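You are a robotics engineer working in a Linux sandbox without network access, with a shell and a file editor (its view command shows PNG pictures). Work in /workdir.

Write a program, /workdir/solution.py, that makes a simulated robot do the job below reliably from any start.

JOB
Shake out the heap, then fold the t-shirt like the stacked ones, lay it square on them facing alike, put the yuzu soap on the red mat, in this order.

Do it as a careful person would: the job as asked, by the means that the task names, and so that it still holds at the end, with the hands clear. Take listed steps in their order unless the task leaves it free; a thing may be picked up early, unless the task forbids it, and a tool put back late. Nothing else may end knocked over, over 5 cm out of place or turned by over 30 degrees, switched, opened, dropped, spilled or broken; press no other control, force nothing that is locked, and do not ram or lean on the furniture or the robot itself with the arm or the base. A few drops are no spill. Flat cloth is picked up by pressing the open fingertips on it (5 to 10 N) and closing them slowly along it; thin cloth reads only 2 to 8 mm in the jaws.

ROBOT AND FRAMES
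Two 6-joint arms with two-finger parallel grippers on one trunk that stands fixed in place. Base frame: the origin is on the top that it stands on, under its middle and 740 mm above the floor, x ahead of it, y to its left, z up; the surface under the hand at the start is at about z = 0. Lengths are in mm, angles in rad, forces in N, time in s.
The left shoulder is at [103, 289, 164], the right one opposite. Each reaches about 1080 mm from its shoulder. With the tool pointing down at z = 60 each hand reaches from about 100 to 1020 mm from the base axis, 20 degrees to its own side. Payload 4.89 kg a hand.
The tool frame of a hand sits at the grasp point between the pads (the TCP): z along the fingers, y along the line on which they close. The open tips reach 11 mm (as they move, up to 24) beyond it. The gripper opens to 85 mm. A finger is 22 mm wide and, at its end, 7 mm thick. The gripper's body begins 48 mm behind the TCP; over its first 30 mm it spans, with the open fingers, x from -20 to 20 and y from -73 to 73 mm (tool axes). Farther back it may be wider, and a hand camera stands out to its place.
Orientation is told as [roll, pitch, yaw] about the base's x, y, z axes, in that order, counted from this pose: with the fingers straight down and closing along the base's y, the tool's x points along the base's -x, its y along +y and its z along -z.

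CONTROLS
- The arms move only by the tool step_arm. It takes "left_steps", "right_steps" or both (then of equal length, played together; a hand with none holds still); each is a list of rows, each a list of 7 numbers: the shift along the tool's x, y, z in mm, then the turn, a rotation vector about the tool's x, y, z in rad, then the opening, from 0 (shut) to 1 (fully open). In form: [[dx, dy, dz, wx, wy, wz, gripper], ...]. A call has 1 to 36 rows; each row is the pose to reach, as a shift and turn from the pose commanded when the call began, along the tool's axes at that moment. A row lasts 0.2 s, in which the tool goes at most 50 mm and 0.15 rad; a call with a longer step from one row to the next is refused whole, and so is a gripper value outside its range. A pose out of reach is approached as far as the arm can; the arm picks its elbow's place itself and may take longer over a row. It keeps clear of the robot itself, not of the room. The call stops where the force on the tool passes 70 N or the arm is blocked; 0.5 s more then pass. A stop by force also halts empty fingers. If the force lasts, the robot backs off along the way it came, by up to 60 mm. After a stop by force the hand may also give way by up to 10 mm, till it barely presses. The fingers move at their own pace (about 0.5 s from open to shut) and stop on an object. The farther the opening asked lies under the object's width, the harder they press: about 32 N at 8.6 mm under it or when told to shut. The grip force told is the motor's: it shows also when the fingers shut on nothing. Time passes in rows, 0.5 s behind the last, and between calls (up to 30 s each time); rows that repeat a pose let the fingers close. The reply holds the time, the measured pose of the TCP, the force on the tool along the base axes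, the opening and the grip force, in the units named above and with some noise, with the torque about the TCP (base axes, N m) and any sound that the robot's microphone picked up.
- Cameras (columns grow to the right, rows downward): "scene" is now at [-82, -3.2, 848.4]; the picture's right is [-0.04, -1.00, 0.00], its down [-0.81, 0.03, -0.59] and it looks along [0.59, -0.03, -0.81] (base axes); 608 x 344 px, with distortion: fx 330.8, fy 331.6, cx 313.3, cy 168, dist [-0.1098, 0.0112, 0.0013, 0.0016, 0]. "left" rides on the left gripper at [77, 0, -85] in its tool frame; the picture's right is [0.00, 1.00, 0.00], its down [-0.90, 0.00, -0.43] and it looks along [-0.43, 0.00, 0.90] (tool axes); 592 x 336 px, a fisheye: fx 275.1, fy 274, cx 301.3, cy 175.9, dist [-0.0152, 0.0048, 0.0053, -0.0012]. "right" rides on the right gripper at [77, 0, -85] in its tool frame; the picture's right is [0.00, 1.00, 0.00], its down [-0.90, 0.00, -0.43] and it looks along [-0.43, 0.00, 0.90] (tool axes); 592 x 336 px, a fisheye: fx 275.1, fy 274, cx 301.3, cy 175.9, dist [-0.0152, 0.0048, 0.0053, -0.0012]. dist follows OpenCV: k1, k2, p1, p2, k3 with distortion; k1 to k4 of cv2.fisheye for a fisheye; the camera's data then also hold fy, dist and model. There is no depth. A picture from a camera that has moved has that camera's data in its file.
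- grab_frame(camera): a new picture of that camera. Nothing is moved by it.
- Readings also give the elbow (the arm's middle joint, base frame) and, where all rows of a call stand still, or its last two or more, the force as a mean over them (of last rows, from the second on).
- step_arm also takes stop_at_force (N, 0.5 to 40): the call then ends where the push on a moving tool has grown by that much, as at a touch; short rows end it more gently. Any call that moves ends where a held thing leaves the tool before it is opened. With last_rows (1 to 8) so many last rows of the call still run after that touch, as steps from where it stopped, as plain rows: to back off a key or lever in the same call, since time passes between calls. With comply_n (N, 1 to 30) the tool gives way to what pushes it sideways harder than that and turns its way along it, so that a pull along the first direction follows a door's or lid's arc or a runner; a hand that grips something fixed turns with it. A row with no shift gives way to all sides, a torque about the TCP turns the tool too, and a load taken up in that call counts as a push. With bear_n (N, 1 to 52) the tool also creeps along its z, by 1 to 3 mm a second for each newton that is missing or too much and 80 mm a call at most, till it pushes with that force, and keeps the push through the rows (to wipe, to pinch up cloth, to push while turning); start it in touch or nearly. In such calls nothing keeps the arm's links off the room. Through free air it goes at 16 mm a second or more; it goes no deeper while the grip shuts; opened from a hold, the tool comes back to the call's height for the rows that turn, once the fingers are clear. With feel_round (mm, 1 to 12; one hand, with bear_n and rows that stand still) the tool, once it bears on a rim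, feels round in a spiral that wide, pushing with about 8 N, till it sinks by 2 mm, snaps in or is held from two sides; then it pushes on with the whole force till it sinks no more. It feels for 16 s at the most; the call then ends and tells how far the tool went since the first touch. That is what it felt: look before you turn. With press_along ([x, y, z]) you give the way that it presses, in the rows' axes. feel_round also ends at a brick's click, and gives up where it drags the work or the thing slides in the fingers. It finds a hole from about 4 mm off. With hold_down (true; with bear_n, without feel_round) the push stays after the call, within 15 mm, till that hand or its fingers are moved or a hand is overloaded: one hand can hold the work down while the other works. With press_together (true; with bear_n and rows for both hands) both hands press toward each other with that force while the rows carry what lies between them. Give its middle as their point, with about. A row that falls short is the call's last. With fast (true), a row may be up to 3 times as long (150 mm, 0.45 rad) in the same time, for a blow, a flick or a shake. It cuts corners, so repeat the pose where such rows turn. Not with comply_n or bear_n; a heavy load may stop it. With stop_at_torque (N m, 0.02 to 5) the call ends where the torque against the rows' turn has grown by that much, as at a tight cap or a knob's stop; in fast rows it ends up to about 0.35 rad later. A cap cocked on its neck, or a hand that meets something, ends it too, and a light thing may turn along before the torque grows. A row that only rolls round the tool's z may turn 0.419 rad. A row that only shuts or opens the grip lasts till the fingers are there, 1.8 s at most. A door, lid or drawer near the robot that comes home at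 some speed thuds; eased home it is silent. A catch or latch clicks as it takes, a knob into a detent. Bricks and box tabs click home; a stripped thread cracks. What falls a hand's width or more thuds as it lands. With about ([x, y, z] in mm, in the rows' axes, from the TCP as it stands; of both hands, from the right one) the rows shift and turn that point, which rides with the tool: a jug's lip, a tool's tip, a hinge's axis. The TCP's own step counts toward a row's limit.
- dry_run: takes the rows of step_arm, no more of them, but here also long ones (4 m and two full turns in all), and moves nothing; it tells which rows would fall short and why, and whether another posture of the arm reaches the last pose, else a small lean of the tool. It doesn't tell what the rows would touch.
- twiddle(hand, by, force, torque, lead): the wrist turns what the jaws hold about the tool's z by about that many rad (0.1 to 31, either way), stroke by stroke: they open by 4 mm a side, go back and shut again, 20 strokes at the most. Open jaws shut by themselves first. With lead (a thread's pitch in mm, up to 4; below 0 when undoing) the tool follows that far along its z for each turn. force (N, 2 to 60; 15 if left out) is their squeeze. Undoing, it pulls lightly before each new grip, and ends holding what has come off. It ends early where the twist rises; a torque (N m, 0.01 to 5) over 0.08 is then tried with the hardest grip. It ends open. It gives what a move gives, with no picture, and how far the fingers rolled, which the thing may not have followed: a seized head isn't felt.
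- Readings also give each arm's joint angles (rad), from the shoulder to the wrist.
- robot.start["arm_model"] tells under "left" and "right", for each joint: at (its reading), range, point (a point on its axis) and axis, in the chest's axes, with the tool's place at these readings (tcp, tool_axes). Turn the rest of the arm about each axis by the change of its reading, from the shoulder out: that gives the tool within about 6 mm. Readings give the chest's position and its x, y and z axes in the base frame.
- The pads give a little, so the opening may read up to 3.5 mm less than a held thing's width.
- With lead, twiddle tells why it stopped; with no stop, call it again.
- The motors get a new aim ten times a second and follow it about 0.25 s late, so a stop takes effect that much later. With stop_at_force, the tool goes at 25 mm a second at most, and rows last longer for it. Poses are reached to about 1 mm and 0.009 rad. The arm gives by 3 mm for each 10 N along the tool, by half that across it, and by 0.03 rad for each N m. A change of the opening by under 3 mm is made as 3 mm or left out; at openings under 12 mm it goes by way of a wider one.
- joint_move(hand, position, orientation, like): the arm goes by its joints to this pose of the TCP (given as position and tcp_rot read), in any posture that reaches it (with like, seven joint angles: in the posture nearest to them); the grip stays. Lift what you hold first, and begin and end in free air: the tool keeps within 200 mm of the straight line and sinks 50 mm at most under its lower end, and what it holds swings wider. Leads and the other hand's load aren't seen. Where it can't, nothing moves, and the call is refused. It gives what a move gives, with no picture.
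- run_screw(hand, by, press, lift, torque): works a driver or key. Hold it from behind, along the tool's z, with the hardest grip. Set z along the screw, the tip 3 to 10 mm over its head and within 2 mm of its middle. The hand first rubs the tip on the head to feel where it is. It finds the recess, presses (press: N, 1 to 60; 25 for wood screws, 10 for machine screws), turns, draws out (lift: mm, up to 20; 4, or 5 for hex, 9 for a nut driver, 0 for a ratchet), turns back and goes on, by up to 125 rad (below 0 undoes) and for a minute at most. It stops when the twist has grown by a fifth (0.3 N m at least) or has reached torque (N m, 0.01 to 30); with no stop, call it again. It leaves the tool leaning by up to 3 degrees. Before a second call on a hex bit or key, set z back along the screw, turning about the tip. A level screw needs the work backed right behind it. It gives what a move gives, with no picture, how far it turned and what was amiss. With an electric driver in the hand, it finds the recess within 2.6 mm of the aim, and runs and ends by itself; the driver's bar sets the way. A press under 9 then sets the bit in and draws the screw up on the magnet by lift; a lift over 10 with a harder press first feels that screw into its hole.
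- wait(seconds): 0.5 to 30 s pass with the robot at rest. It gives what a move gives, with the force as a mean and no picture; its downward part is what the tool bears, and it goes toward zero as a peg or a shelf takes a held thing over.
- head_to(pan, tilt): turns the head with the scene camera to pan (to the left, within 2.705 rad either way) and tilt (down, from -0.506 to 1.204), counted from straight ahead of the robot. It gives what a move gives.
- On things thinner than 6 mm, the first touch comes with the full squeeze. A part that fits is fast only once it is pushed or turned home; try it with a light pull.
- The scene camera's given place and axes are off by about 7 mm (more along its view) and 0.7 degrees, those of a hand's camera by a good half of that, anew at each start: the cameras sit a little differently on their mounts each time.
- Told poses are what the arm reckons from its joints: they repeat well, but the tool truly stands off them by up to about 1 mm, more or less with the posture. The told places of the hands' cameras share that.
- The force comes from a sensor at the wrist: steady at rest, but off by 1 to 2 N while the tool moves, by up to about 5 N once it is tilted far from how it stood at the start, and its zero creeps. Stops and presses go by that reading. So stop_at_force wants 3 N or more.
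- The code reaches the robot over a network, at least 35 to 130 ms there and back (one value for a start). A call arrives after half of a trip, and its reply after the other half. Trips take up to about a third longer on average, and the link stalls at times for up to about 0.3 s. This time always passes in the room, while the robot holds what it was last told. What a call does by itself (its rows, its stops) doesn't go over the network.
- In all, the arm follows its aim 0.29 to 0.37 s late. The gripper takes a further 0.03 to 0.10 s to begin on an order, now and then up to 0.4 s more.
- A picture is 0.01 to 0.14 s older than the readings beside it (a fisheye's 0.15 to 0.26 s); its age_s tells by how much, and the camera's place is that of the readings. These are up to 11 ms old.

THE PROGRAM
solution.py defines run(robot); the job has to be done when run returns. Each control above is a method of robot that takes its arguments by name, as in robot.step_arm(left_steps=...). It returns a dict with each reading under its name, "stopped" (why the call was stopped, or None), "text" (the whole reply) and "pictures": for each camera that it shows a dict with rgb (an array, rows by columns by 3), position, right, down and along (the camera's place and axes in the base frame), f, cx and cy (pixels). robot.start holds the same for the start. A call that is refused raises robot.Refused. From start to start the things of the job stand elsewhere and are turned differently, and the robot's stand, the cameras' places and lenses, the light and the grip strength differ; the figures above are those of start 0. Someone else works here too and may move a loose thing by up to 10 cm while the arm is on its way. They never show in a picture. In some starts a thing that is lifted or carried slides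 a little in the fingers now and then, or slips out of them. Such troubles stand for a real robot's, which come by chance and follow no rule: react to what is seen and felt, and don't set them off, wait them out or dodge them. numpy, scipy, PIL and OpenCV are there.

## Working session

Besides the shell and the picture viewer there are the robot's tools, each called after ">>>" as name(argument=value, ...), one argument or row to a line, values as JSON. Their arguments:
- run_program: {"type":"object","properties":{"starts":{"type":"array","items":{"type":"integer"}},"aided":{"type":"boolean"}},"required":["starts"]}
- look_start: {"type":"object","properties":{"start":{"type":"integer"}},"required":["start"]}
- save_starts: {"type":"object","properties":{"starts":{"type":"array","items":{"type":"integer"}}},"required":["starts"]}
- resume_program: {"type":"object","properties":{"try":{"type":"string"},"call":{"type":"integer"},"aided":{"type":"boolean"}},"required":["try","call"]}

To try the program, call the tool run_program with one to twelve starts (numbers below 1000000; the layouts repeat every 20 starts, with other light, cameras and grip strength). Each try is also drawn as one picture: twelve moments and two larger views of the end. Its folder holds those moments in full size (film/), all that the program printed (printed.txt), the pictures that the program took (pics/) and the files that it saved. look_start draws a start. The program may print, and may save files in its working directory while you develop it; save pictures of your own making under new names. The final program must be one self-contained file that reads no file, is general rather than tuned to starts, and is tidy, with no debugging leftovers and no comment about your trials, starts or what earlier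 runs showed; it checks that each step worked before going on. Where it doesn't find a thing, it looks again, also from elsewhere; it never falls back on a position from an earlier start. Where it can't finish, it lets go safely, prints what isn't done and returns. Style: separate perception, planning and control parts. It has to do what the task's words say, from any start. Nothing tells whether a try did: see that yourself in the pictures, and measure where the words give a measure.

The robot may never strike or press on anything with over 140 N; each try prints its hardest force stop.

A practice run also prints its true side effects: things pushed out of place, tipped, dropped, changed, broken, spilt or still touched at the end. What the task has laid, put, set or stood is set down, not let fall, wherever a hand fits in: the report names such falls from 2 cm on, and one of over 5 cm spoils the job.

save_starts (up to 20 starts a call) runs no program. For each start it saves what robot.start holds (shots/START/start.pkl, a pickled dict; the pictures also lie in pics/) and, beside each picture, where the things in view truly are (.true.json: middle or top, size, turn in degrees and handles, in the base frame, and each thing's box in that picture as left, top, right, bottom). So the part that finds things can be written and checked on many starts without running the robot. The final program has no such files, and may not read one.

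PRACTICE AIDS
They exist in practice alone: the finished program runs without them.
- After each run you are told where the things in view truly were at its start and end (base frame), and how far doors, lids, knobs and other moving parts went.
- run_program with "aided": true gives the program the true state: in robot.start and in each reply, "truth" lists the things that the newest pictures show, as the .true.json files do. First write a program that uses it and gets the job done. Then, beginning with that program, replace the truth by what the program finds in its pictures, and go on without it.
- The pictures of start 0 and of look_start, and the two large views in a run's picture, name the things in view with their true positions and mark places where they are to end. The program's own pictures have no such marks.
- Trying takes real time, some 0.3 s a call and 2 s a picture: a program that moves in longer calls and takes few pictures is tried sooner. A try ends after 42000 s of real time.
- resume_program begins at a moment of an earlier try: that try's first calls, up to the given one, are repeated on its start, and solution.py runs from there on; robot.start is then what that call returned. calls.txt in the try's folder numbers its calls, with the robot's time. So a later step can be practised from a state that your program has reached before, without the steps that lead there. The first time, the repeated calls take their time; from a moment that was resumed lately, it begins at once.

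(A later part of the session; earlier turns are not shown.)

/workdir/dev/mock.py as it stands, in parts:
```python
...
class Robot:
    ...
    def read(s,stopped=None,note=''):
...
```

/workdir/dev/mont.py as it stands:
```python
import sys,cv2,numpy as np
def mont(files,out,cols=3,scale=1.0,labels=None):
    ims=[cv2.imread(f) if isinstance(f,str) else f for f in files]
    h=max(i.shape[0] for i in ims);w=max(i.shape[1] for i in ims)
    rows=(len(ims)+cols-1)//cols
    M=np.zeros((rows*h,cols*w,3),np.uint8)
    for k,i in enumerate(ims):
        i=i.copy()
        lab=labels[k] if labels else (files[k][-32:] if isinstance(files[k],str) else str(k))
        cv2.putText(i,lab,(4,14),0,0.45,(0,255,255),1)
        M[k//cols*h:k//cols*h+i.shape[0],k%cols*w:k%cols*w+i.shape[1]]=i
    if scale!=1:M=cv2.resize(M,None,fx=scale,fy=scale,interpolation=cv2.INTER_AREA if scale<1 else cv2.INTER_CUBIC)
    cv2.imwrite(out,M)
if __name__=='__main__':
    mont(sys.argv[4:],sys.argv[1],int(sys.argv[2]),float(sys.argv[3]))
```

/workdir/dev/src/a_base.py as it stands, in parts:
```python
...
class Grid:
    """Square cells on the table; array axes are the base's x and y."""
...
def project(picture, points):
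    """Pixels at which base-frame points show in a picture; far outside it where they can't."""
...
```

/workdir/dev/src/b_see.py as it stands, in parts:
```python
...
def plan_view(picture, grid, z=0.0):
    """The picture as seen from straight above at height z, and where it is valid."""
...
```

```bash
cd /workdir/dev
cat > pv.py <<'P'
"""pv.py out cols scale [plan] patterns...  montage of pickled pictures"""
import sys,glob,pickle,cv2,numpy as np
sys.path.insert(0,'/workdir/dev')
from mont import mont
exec(open('/workdir/dev/src/a_base.py').read()+open('/workdir/dev/src/b_see.py').read())
def load(f): return pickle.load(open(f,'rb'))
def show(f,plan=None,marks=True):
    d=load(f);p=d['pic'];t=d['truth'].get('blue t-shirt') if d.get('truth') else None
    K=np.array(t['own_corners']+[t['neck']],float) if t and marks else []
    if plan is None:
        im=p['rgb'][...,::-1].copy();uv=project(p,K) if len(K) else []
    else:
        im,ok=plan_view(p,plan,5);im=(im*ok[...,None])[::-1,::-1,::-1].astype(np.uint8).copy()
        uv=(np.array(plan.shape)-1-(K[:,:2]-plan.low)/plan.cell)[:,::-1] if len(K) else []
    for k,q in enumerate(uv):
        if abs(q).max()<900: cv2.circle(im,tuple(np.round(q).astype(int).tolist()),3,[(0,0,255),(0,255,0),(255,0,255),(0,255,255),(255,255,255)][k],1)
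    return im
if __name__=='__main__':
    out,cols,scale,*pats=sys.argv[1:];plan=None
    if pats[0].startswith('plan'):
        v=[float(q) for q in pats[0].split(':')[1:]] or [150,-250,800,500,1.5];plan=Grid(v[:2],v[2:4],v[4]);pats=pats[1:]
    fs=[f for p in pats for f in sorted(glob.glob('/workdir/runs/'+p+'.pkl'),key=lambda f:(len(f.split('/')[-2]),f))]
    mont([show(f,plan) for f in fs],out,int(cols),float(scale),[f.split('_start')[1][:-4] for f in fs])
P
python3 pv.py a.png 3 1 '005_start5/*c0*_scene' '005_start5/*c1*_scene' '005_start5/*side*_scene' '005_start5/*half*_scene' ; python3 pv.py b.png 4 0.9 plan '005_start*/*c?hem_survey_scene'
```

```text
(no output)
```

View /workdir/dev/a.png

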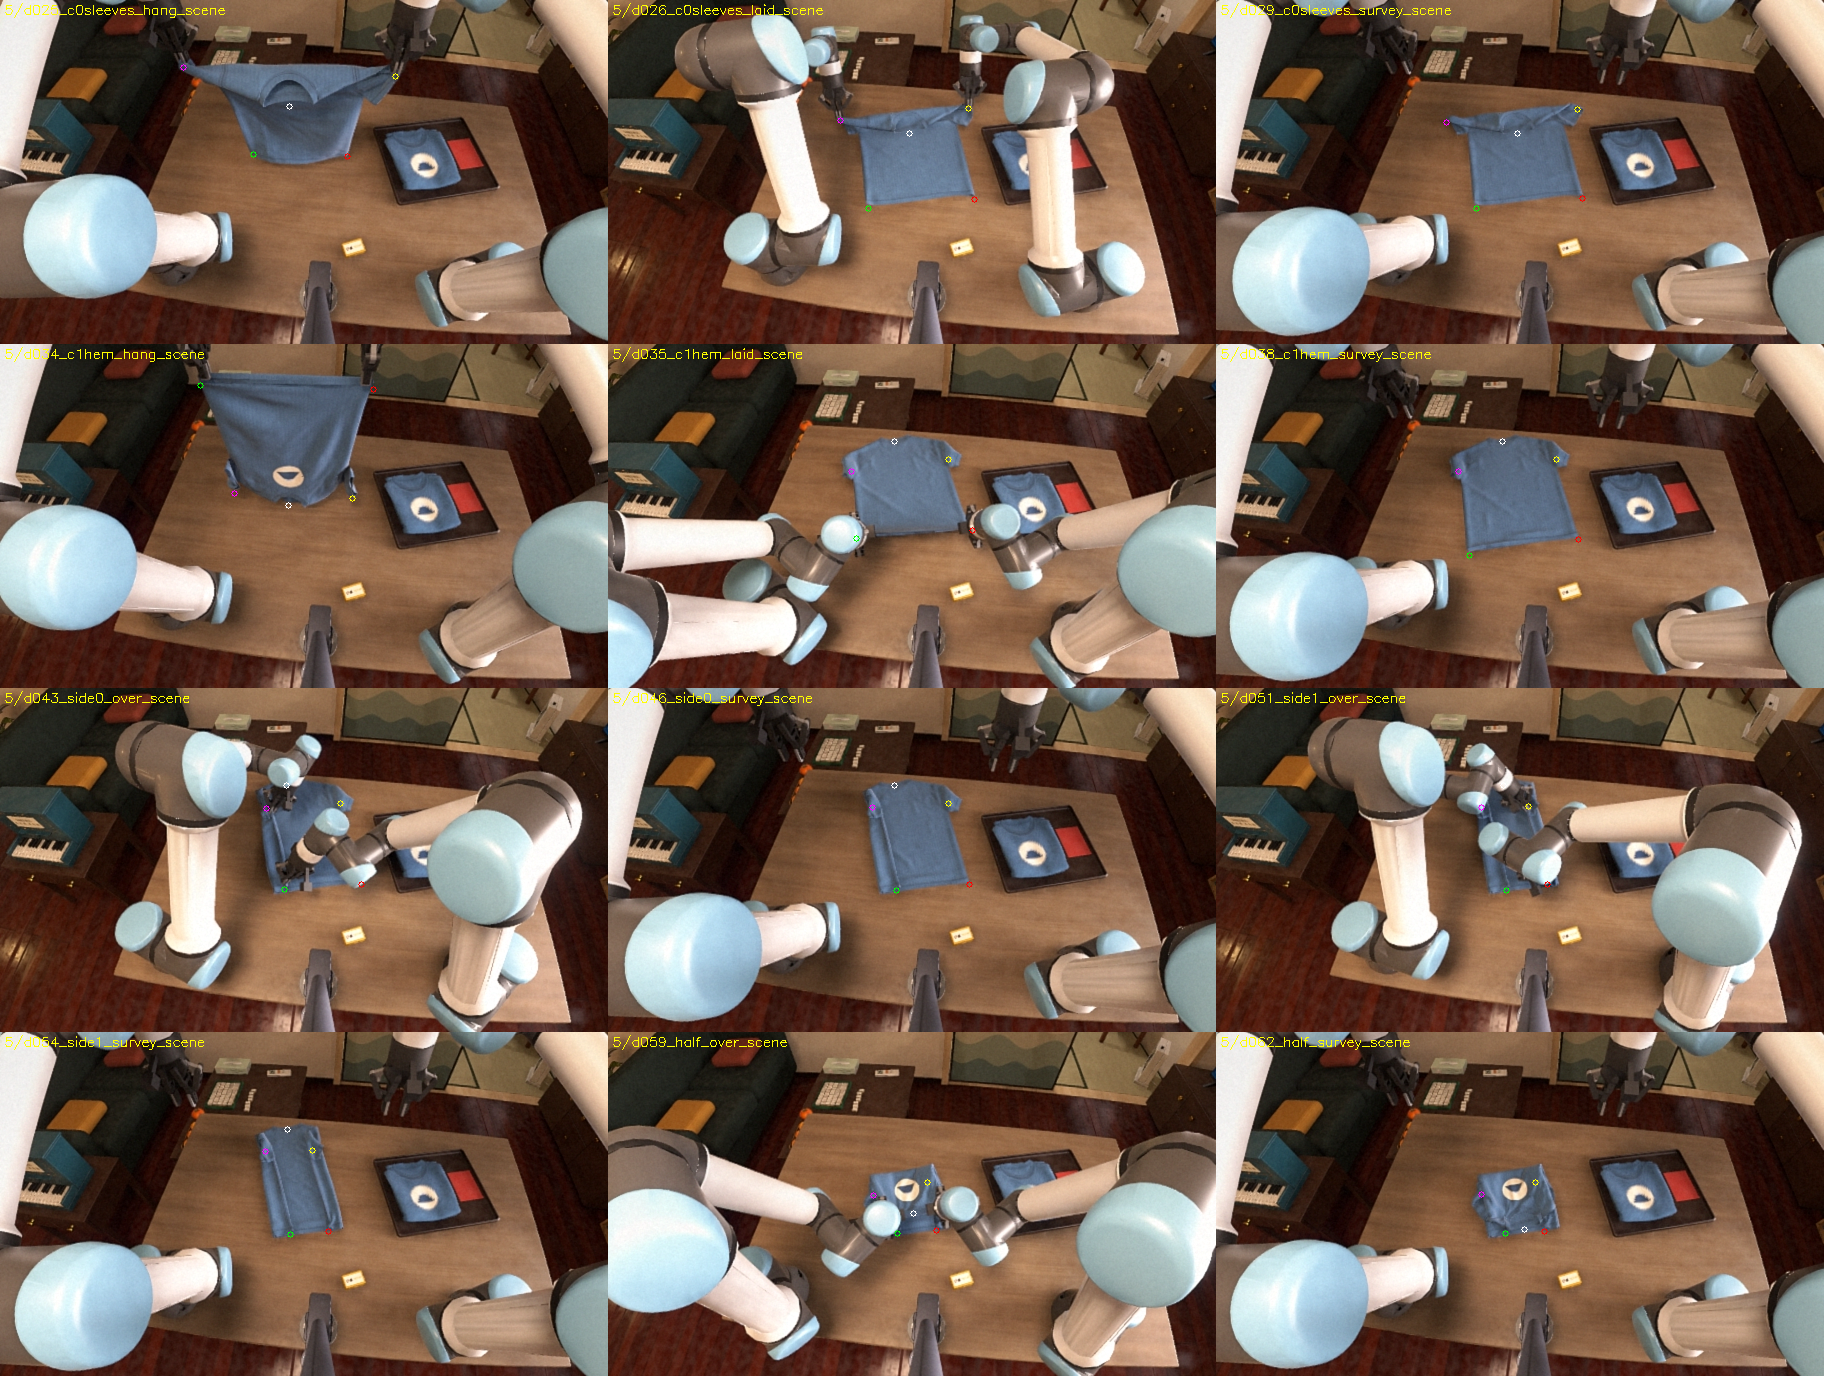

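View /workdir/dev/b.png

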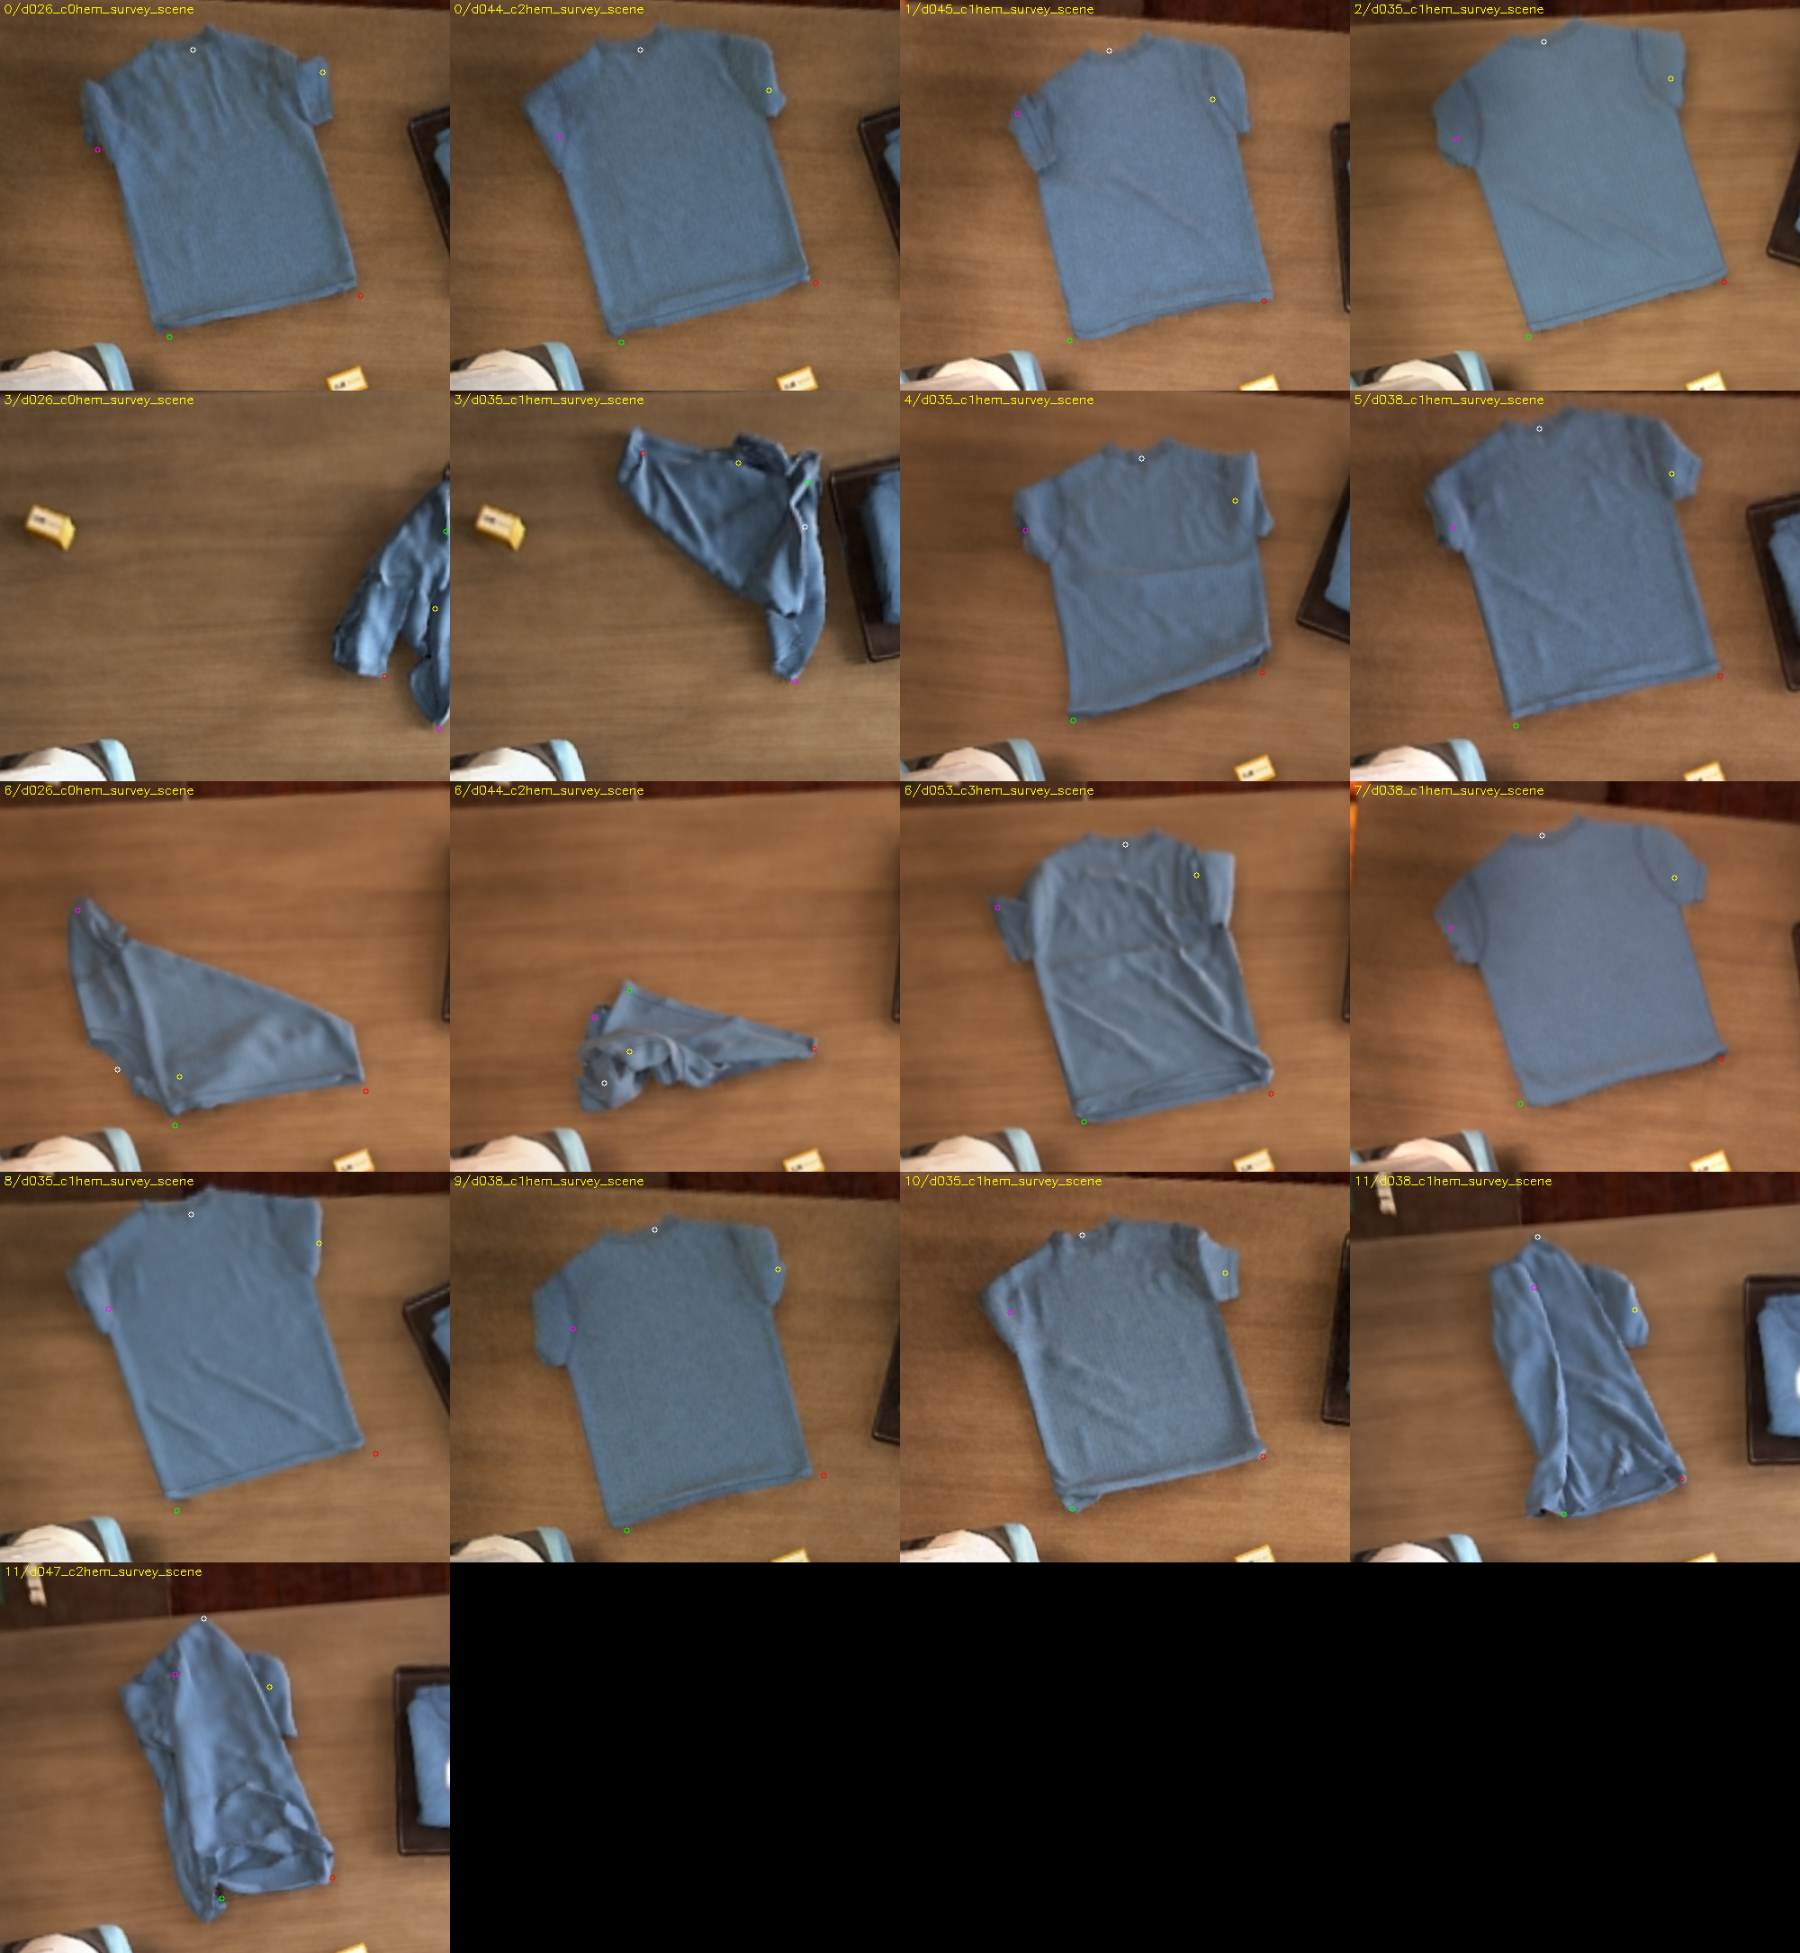

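```bash
cd /workdir/dev; python3 pv.py a.png 6 1 plan:200:-130:780:300:1.5 '005_start[0259]/*side?_survey_scene' '005_start[0259]/*half_survey_scene' '005_start[178]/*side1_survey_scene' '005_start[178]/*half_survey_scene'; python3 pv.py b.png 3 0.9 '005_start[25]/*packet*' '005_start[25]/*final_right'
```

```text
(no output)
```

View /workdir/dev/a.png

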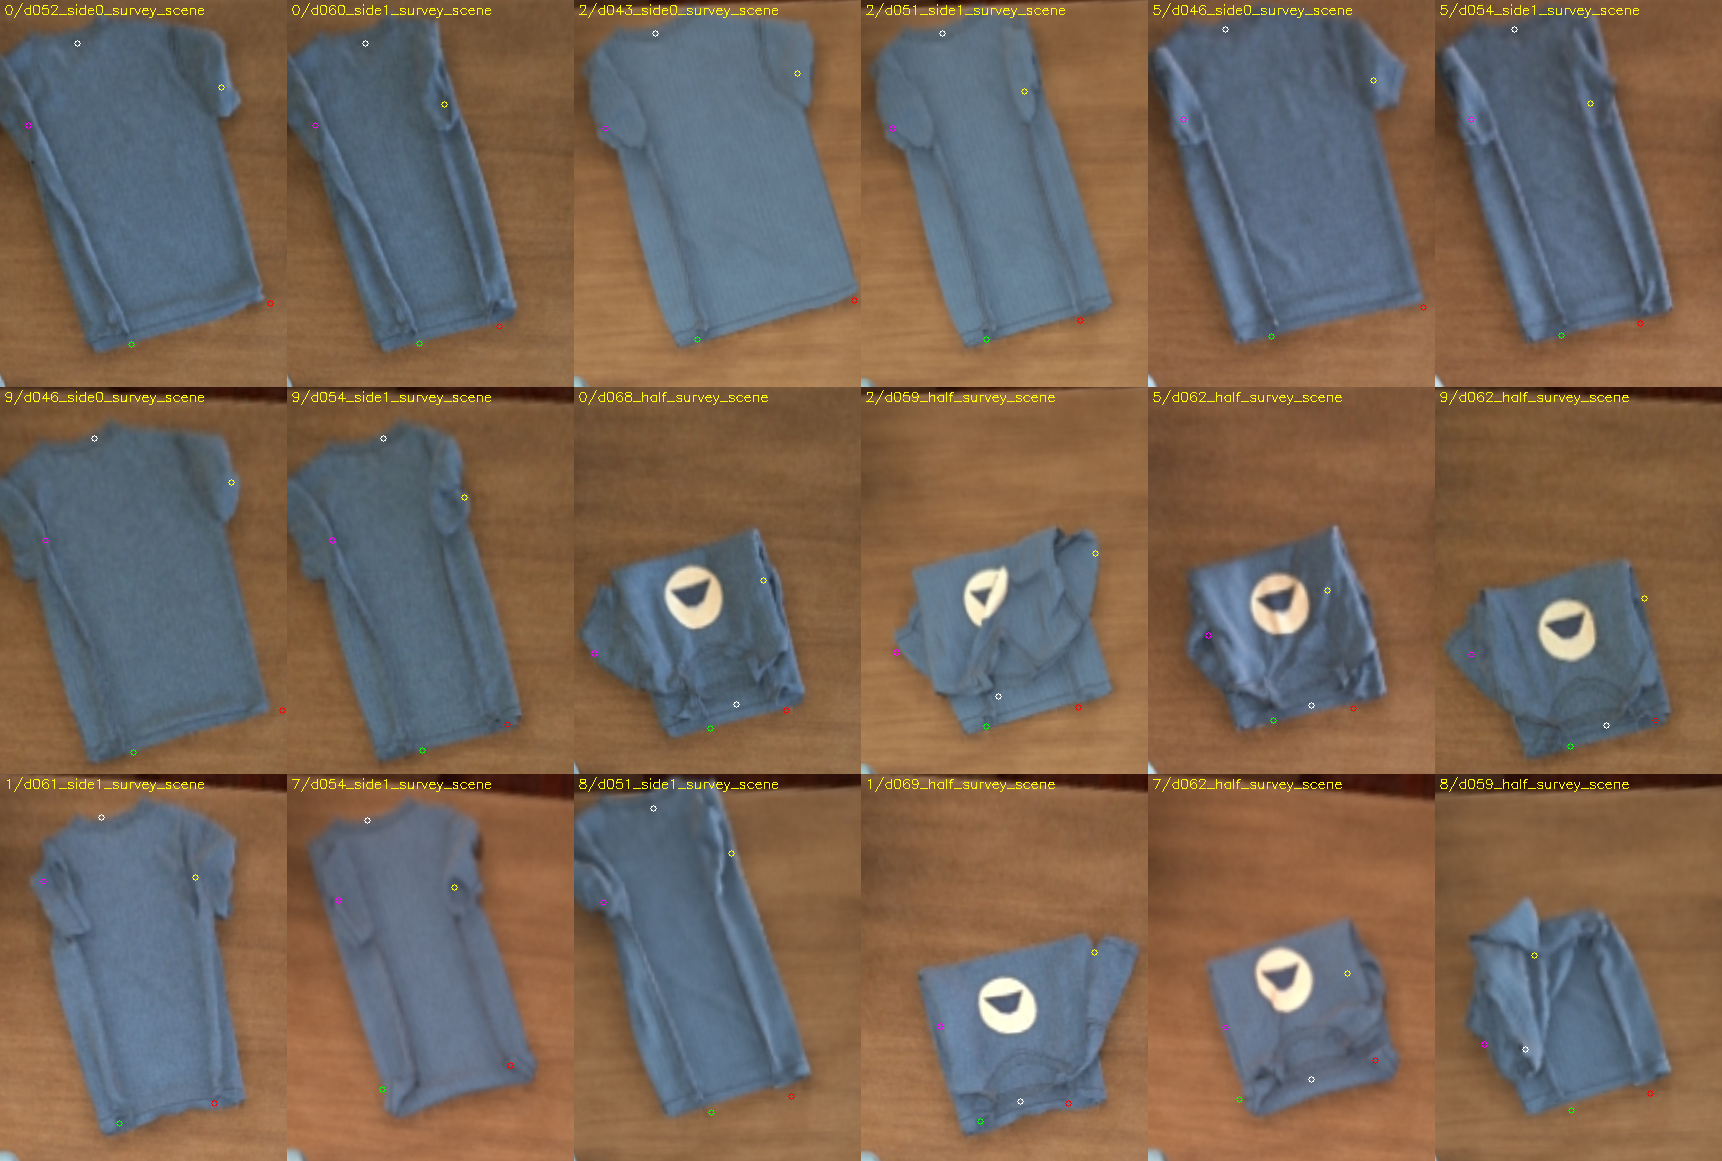

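View /workdir/dev/b.png

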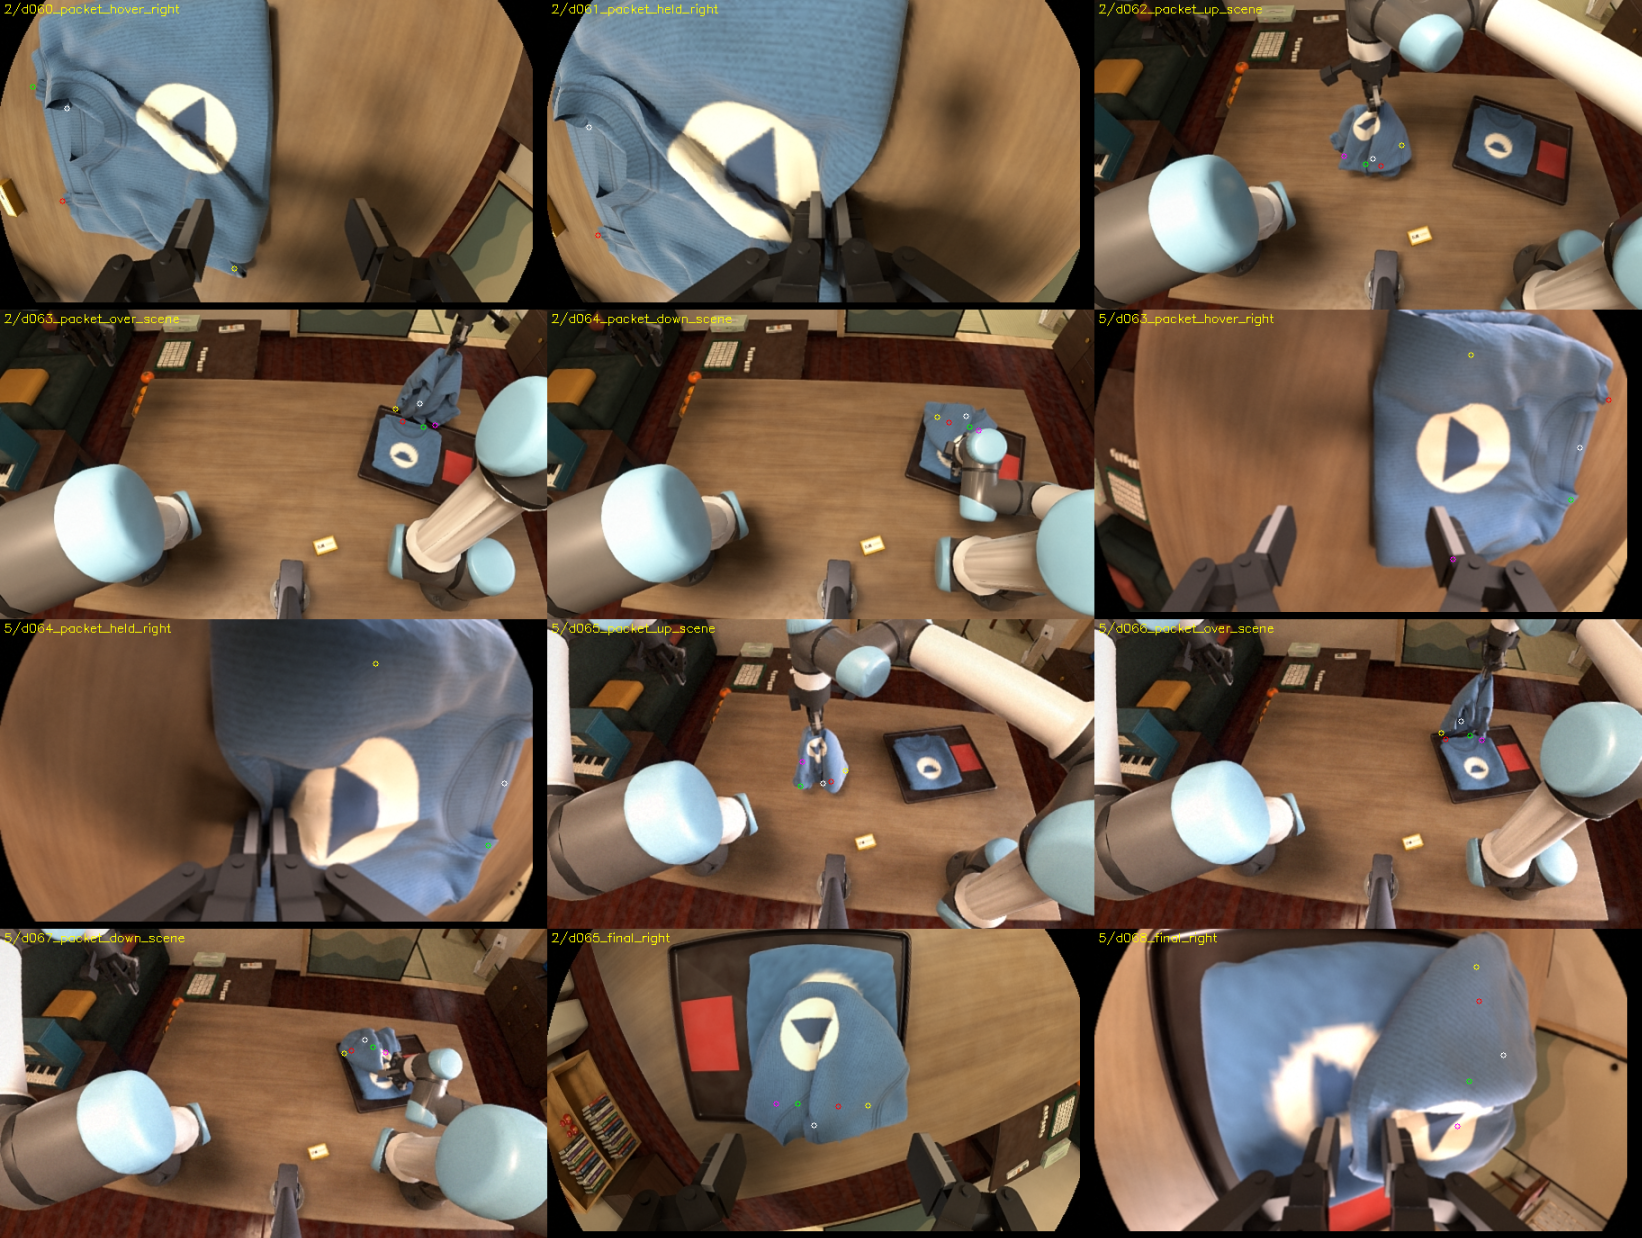

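```bash
cd /workdir/runs; tail -22 005_start5/log.txt | cut -c1-260 | grep -v '^{'; echo; cat 005_start*/log.txt | grep '^  t=' | sed -E 's/.* w[0-9.]+ //' | sed -E 's/[0-9.]+/N/g' | cut -c1-200| sort | uniq -c | sort -rn | head -20; grep -h "dry" 005_start*/log.txt | sed -E 's/[0-9.]+/N/g' | cut -c1-150 | sort | uniq -c | sort -rn | head -5; head -9 005_start8/log.txt | cut -c1-220;  head -9 005_start3/log.txt | cut -c1-220
```

```text
  t=146.1 real=2409 l:[626. -26. 169.] F[0. 0. 0.] w30.8 r:[ 342. -103.  170.] F[-0.  0. -0.] w31.3   []
  t=147.3 real=2411 l:[626. -25. 110.] F[0. 0. 0.] w44.8 r:[ 341. -103.  110.] F[-0. -0.  0.] w44.0   []
  t=148.9 real=2424 l:[626. -28.  26.] F[-0.  0.  2.] w44.8 r:[ 343. -104.   26.] F[-0.  0.  0.] w44.0   []
  t=151.9 real=2498 l:[620.  -8.  27.] F[ 1. -2.  8.] w6.5 r:[337. -83.  26.] F[-0. -2.  8.] w2.7   []
  t=154.4 real=2574 l:[594.  78.  36.] F[ 1. -0. -1.] w3.5 r:[314. -10.  36.] F[-1.  1. -0.] w2.7   []
  t=157.7 real=2615 l:[399. 339. 419.] F[ 0. -0.  0.] w30.8 r:[ 401. -129.  420.] F[-0.  0.  0.] w28.4   []
side1_survey open 0.61 [[295.0, -8.0, 17.0], [276.0, 110.0, 17.0], [601.0, 245.0, 17.0], [625.0, 67.0, 11.0]] [735.0, 180.0, 2.0]
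  t=159.8 real=2621 l:[706. 262. 168.] F[ 0. -0. -0.] w30.8 r:[754. 100. 172.] F[-1.  1.  0.] w28.4   []
  t=161.0 real=2623 l:[706. 262. 109.] F[0. 0. 1.] w60.8 r:[754. 100. 111.] F[-0.  0.  0.] w60.5   []
  t=162.5 real=2650 l:[707. 263.  25.] F[0. 0. 0.] w60.8 r:[754. 101.  25.] F[-0.  0.  0.] w60.5   []
  t=165.0 real=2755 l:[680. 254.  27.] F[2. 1. 6.] w2.7 r:[725.  93.  27.] F[2. 1. 7.] w1.9   []
  t=169.8 real=2982 l:[304. 146.  48.] F[ 1. -0. -0.] w2.7 r:[352. -16.  49.] F[-0. -1.  0.] w1.9   []
  t=173.5 real=3071 l:[400. 338. 420.] F[ 1. -0.  0.] w31.3 r:[ 400. -131.  420.] F[-1.  0.  0.] w31.3   []
half_survey open 0.34 [[297.0, -9.0, 16.0], [280.0, 112.0, 15.0], [407.0, 209.0, 27.0], [475.0, 30.0, 23.0]] [302.0, 54.0, 7.0]
  t=176.5 real=3079 l:[400. 450. 420.] F[ 0.  0. -0.] w31.3 r:[522. 132. 110.] F[-1. -0.  1.] w70.5   []
  t=177.9 real=3098 l:[400. 450. 420.] F[ 0.  0. -0.] w31.3 r:[523. 131.  22.] F[-0.  0.  0.] w70.5   []
  t=181.0 real=3242 l:[400. 450. 420.] F[ 0.  0. -0.] w31.3 r:[489. 121.  28.] F[2. 1. 6.] w4.1   []
  t=183.9 real=3378 l:[400. 450. 420.] F[ 0.  0. -0.] w31.3 r:[331.  75. 328.] F[-0.  0. -1.] w4.1   []
  t=188.3 real=3566 l:[400. 450. 420.] F[0. 0. 0.] w31.3 r:[ 595. -281.  327.] F[-0.  1. -1.] w3.5   []
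  t=191.6 real=3738 l:[400. 450. 420.] F[ 0.  0. -0.] w31.3 r:[ 408. -327.   95.] F[ 1. -2.  0.] w3.5   ["right hand out of reach, approached as far as the arm can: row 13 (row 13: the arm would meet the robot's body; short by 12.0 mm and 0.0 rad)"]
  t=193.1 real=3786 l:[400. 450. 420.] F[ 0.  0. -0.] w31.3 r:[ 408. -327.   95.] F[-0. -2.  0.] w22.7   ["right hand out of reach, approached as far as the arm can: row 1 (row 1: the arm would meet the robot's body; short by 10.0 mm and 0.0 rad)"]

    705   []
     21 stopped in row N (right hand): the force on the tool changed by as much as was asked; the   []
     19 stopped in row N (left hand): the force on the tool changed by as much as was asked; the c  []
     12   ["right hand out of reach, approached as far as the arm can: row N (row N: the arm would meet the robot's body; short by N mm and N rad)"]
     12   ["left hand out of reach, approached as far as the arm can: row N (row N: the arm would meet the robot's body; short by N mm and N rad)"]
      2 stopped in row N (left hand): the held thing left the tool; the commanded pose is now the   []
      1 stopped in row N (right hand): the held thing left the tool; the commanded pose is now th  []
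idx 8
  t=4.9 real=6 l:[619. 490. 130.] F[ 0. -1. -0.] w70.7 r:[ 469. -361.  300.] F[ 0.  0. -0.] w85.3   []
  t=7.2 real=11 l:[620. 490.  30.] F[ 2. -1.  6.] w73.1 r:[ 400. -330.  380.] F[ 0. -0. -1.] w85.3   []
  t=13.3 real=23 l:[619. 490.  30.] F[-1.  0.  9.] w36.0 r:[ 400. -330.  380.] F[ 0. -0. -0.] w85.3   []
  t=14.5 real=25 l:[572. 471.  70.] F[-1.  0.  0.] w33.3 r:[ 400. -330.  380.] F[ 0. -0. -0.] w85.3 stopped in row 3 (left hand): the held thing left the tool; the commanded pose is now the   []
  t=22.1 real=90 l:[400. 340. 420.] F[-1. -0.  0.] w29.6 r:[ 400. -330.  380.] F[ 0. -0. -0.] w85.3   []
heap open 0.17 [[397.0, 81.0, 2.0], [376.0, 164.0, 19.0], [499.0, 174.0, 1.0], [323.0, 98.0, 1.0]] [440.0, 250.0, 4.0]
  t=25.2 real=96 l:[524. 207. 110.] F[-1.  0.  0.] w46.9 r:[ 400. -330.  380.] F[ 0.  0. -0.] w85.3   []
  t=27.0 real=123 l:[501. 189.  25.] F[-3.  1. 13.] w47.6 r:[ 400. -330.  380.] F[ 0. -0. -0.] w85.3   []
idx 3
  t=5.2 real=6 l:[531. 392. 130.] F[ 1. -0. -0.] w70.5 r:[ 504. -362.  300.] F[0. 0. 0.] w85.3   []
  t=8.4 real=13 l:[536. 391.  36.] F[ 5. -3. 18.] w73.9 r:[ 400. -330.  380.] F[-0.  0.  0.] w85.3   []
  t=14.7 real=25 l:[533. 392.  29.] F[0. 0. 6.] w36.5 r:[ 400. -330.  380.] F[ 0. -0.  0.] w85.3   []
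  t=15.9 real=28 l:[487. 395.  70.] F[ 0.  1. -0.] w32.8 r:[ 400. -330.  380.] F[ 0.  0. -0.] w85.3 stopped in row 3 (left hand): the held thing left the tool; the commanded pose is now the   []
  t=23.4 real=94 l:[400. 340. 420.] F[-0. -0. -1.] w29.9 r:[ 400. -330.  380.] F[ 0.  0. -0.] w85.3   []
heap open 0.2 [[370.0, 83.0, 1.0], [379.0, 153.0, 1.0], [523.0, 153.0, 1.0], [449.0, 106.0, 1.0]] [430.0, 92.0, 64.0]
  t=27.0 real=101 l:[308. 217. 110.] F[ 0.  1. -1.] w44.7 r:[ 400. -330.  380.] F[ 0.  0. -0.] w85.3   []
  t=28.8 real=124 l:[292. 210.  27.] F[0. 1. 4.] w44.7 r:[ 400. -330.  380.] F[ 0. -0. -0.] w85.3   []
```

```bash
cd /workdir/dev; python3 pv.py a.png 4 0.75 '005_start[38]/*soap_left' '005_start[38]/*soaplow_left' '005_start[579]/*c1hem_h*_left' '005_start5/*side0_h*' '005_start5/*half_held*'; cd ../runs; python3 - <<'P'
import glob,pickle
last=None
for f in sorted(glob.glob('005_start3/d*.pkl')):
    d=pickle.load(open(f,'rb'));m=d['truth']['red mat']['top']
    if m!=last: print(f,m,d['reading']['time_s'])
    last=m
d=pickle.load(open('005_start5/d062_half_survey_scene.pkl','rb'))
for t in d['truth'].values(): print(t)
P
```

```text
005_start3/d001_soap_left.pkl [516.0, -540.0, 6.0] 5.2
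005_start3/d029_c1hem_held_left.pkl [534.0, -522.0, 6.0] 120.0
005_start3/d031_c1hem_hang_scene.pkl [555.0, -451.0, 6.0] 127.5
{'name': 'blue t-shirt', 'centre': [413.0, 94.0, 13.0], 'corners': [[475.0, 234.0, 18.0], [255.0, 163.0, 4.0], [307.0, -57.0, 11.0], [537.0, 17.0, 30.0]], 'top_z': 55.0, 'own_corners': [[297.0, -9.0, 16.0], [280.0, 112.0, 15.0], [407.0, 209.0, 27.0], [475.0, 30.0, 23.0]], 'lies_open': 0.34, 'neck': [302.0, 54.0, 7.0]}
{'name': 'yuzu soap', 'centre': [140.0, -90.0, 12.0], 'size': [58.0, 38.0, 24.0], 'yaw': -69.0, 'tilt': 0, 'foot_top_z': [0.0, 24.0]}
{'name': 'red mat', 'top': [507.0, -486.0, 6.0], 'size': [90.0, 120.0], 'yaw': -76.0}
{'name': 'folded blue t-shirt', 'centre': [457.0, -312.0, 36.0], 'size': [215.0, 244.0, 21.0], 'yaw': -75.0, 'tilt': 0, 'foot_top_z': [26.0, 46.0]}
{'name': 'black guest tray', 'centre': [478.0, -366.0, 10.0], 'size': [360.0, 310.0, 20.0], 'yaw': -76.0, 'tilt': 0, 'foot_top_z': [0.0, 20.0]}
{'name': 'empty plastic bottle', 'centre': [897.0, 448.0, -260.0], 'size': [64.0, 62.0, 200.0], 'yaw': -1.0, 'tilt': 0, 'foot_top_z': [-360.0, -160.0]}
```

View /workdir/dev/a.png

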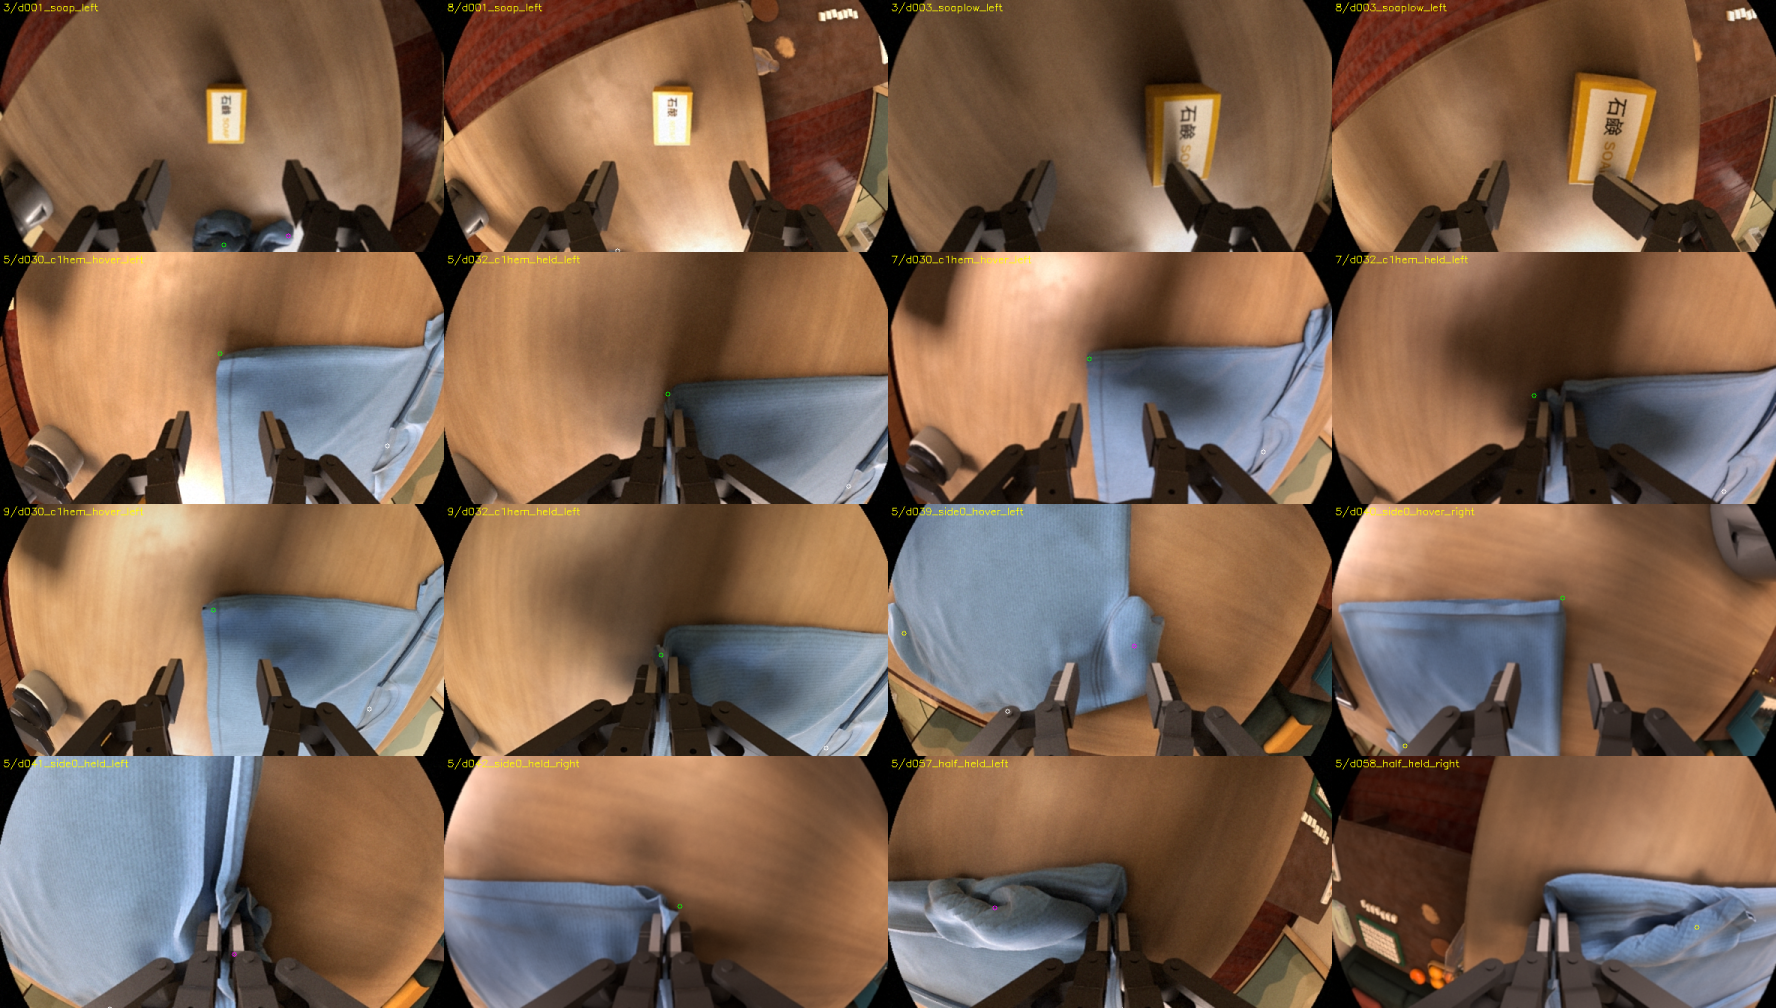

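```bash
cd /workdir/dev; python3 pv.py a.png 5 1 plan:230:-220:730:480:2 '005_start*/*diag_survey_scene' '005_start1/*atrail?_scene' '005_start11/*trail?_scene'  '005_start[24589]/*c0sleeves_survey_scene'
```

```text
(no output)
```

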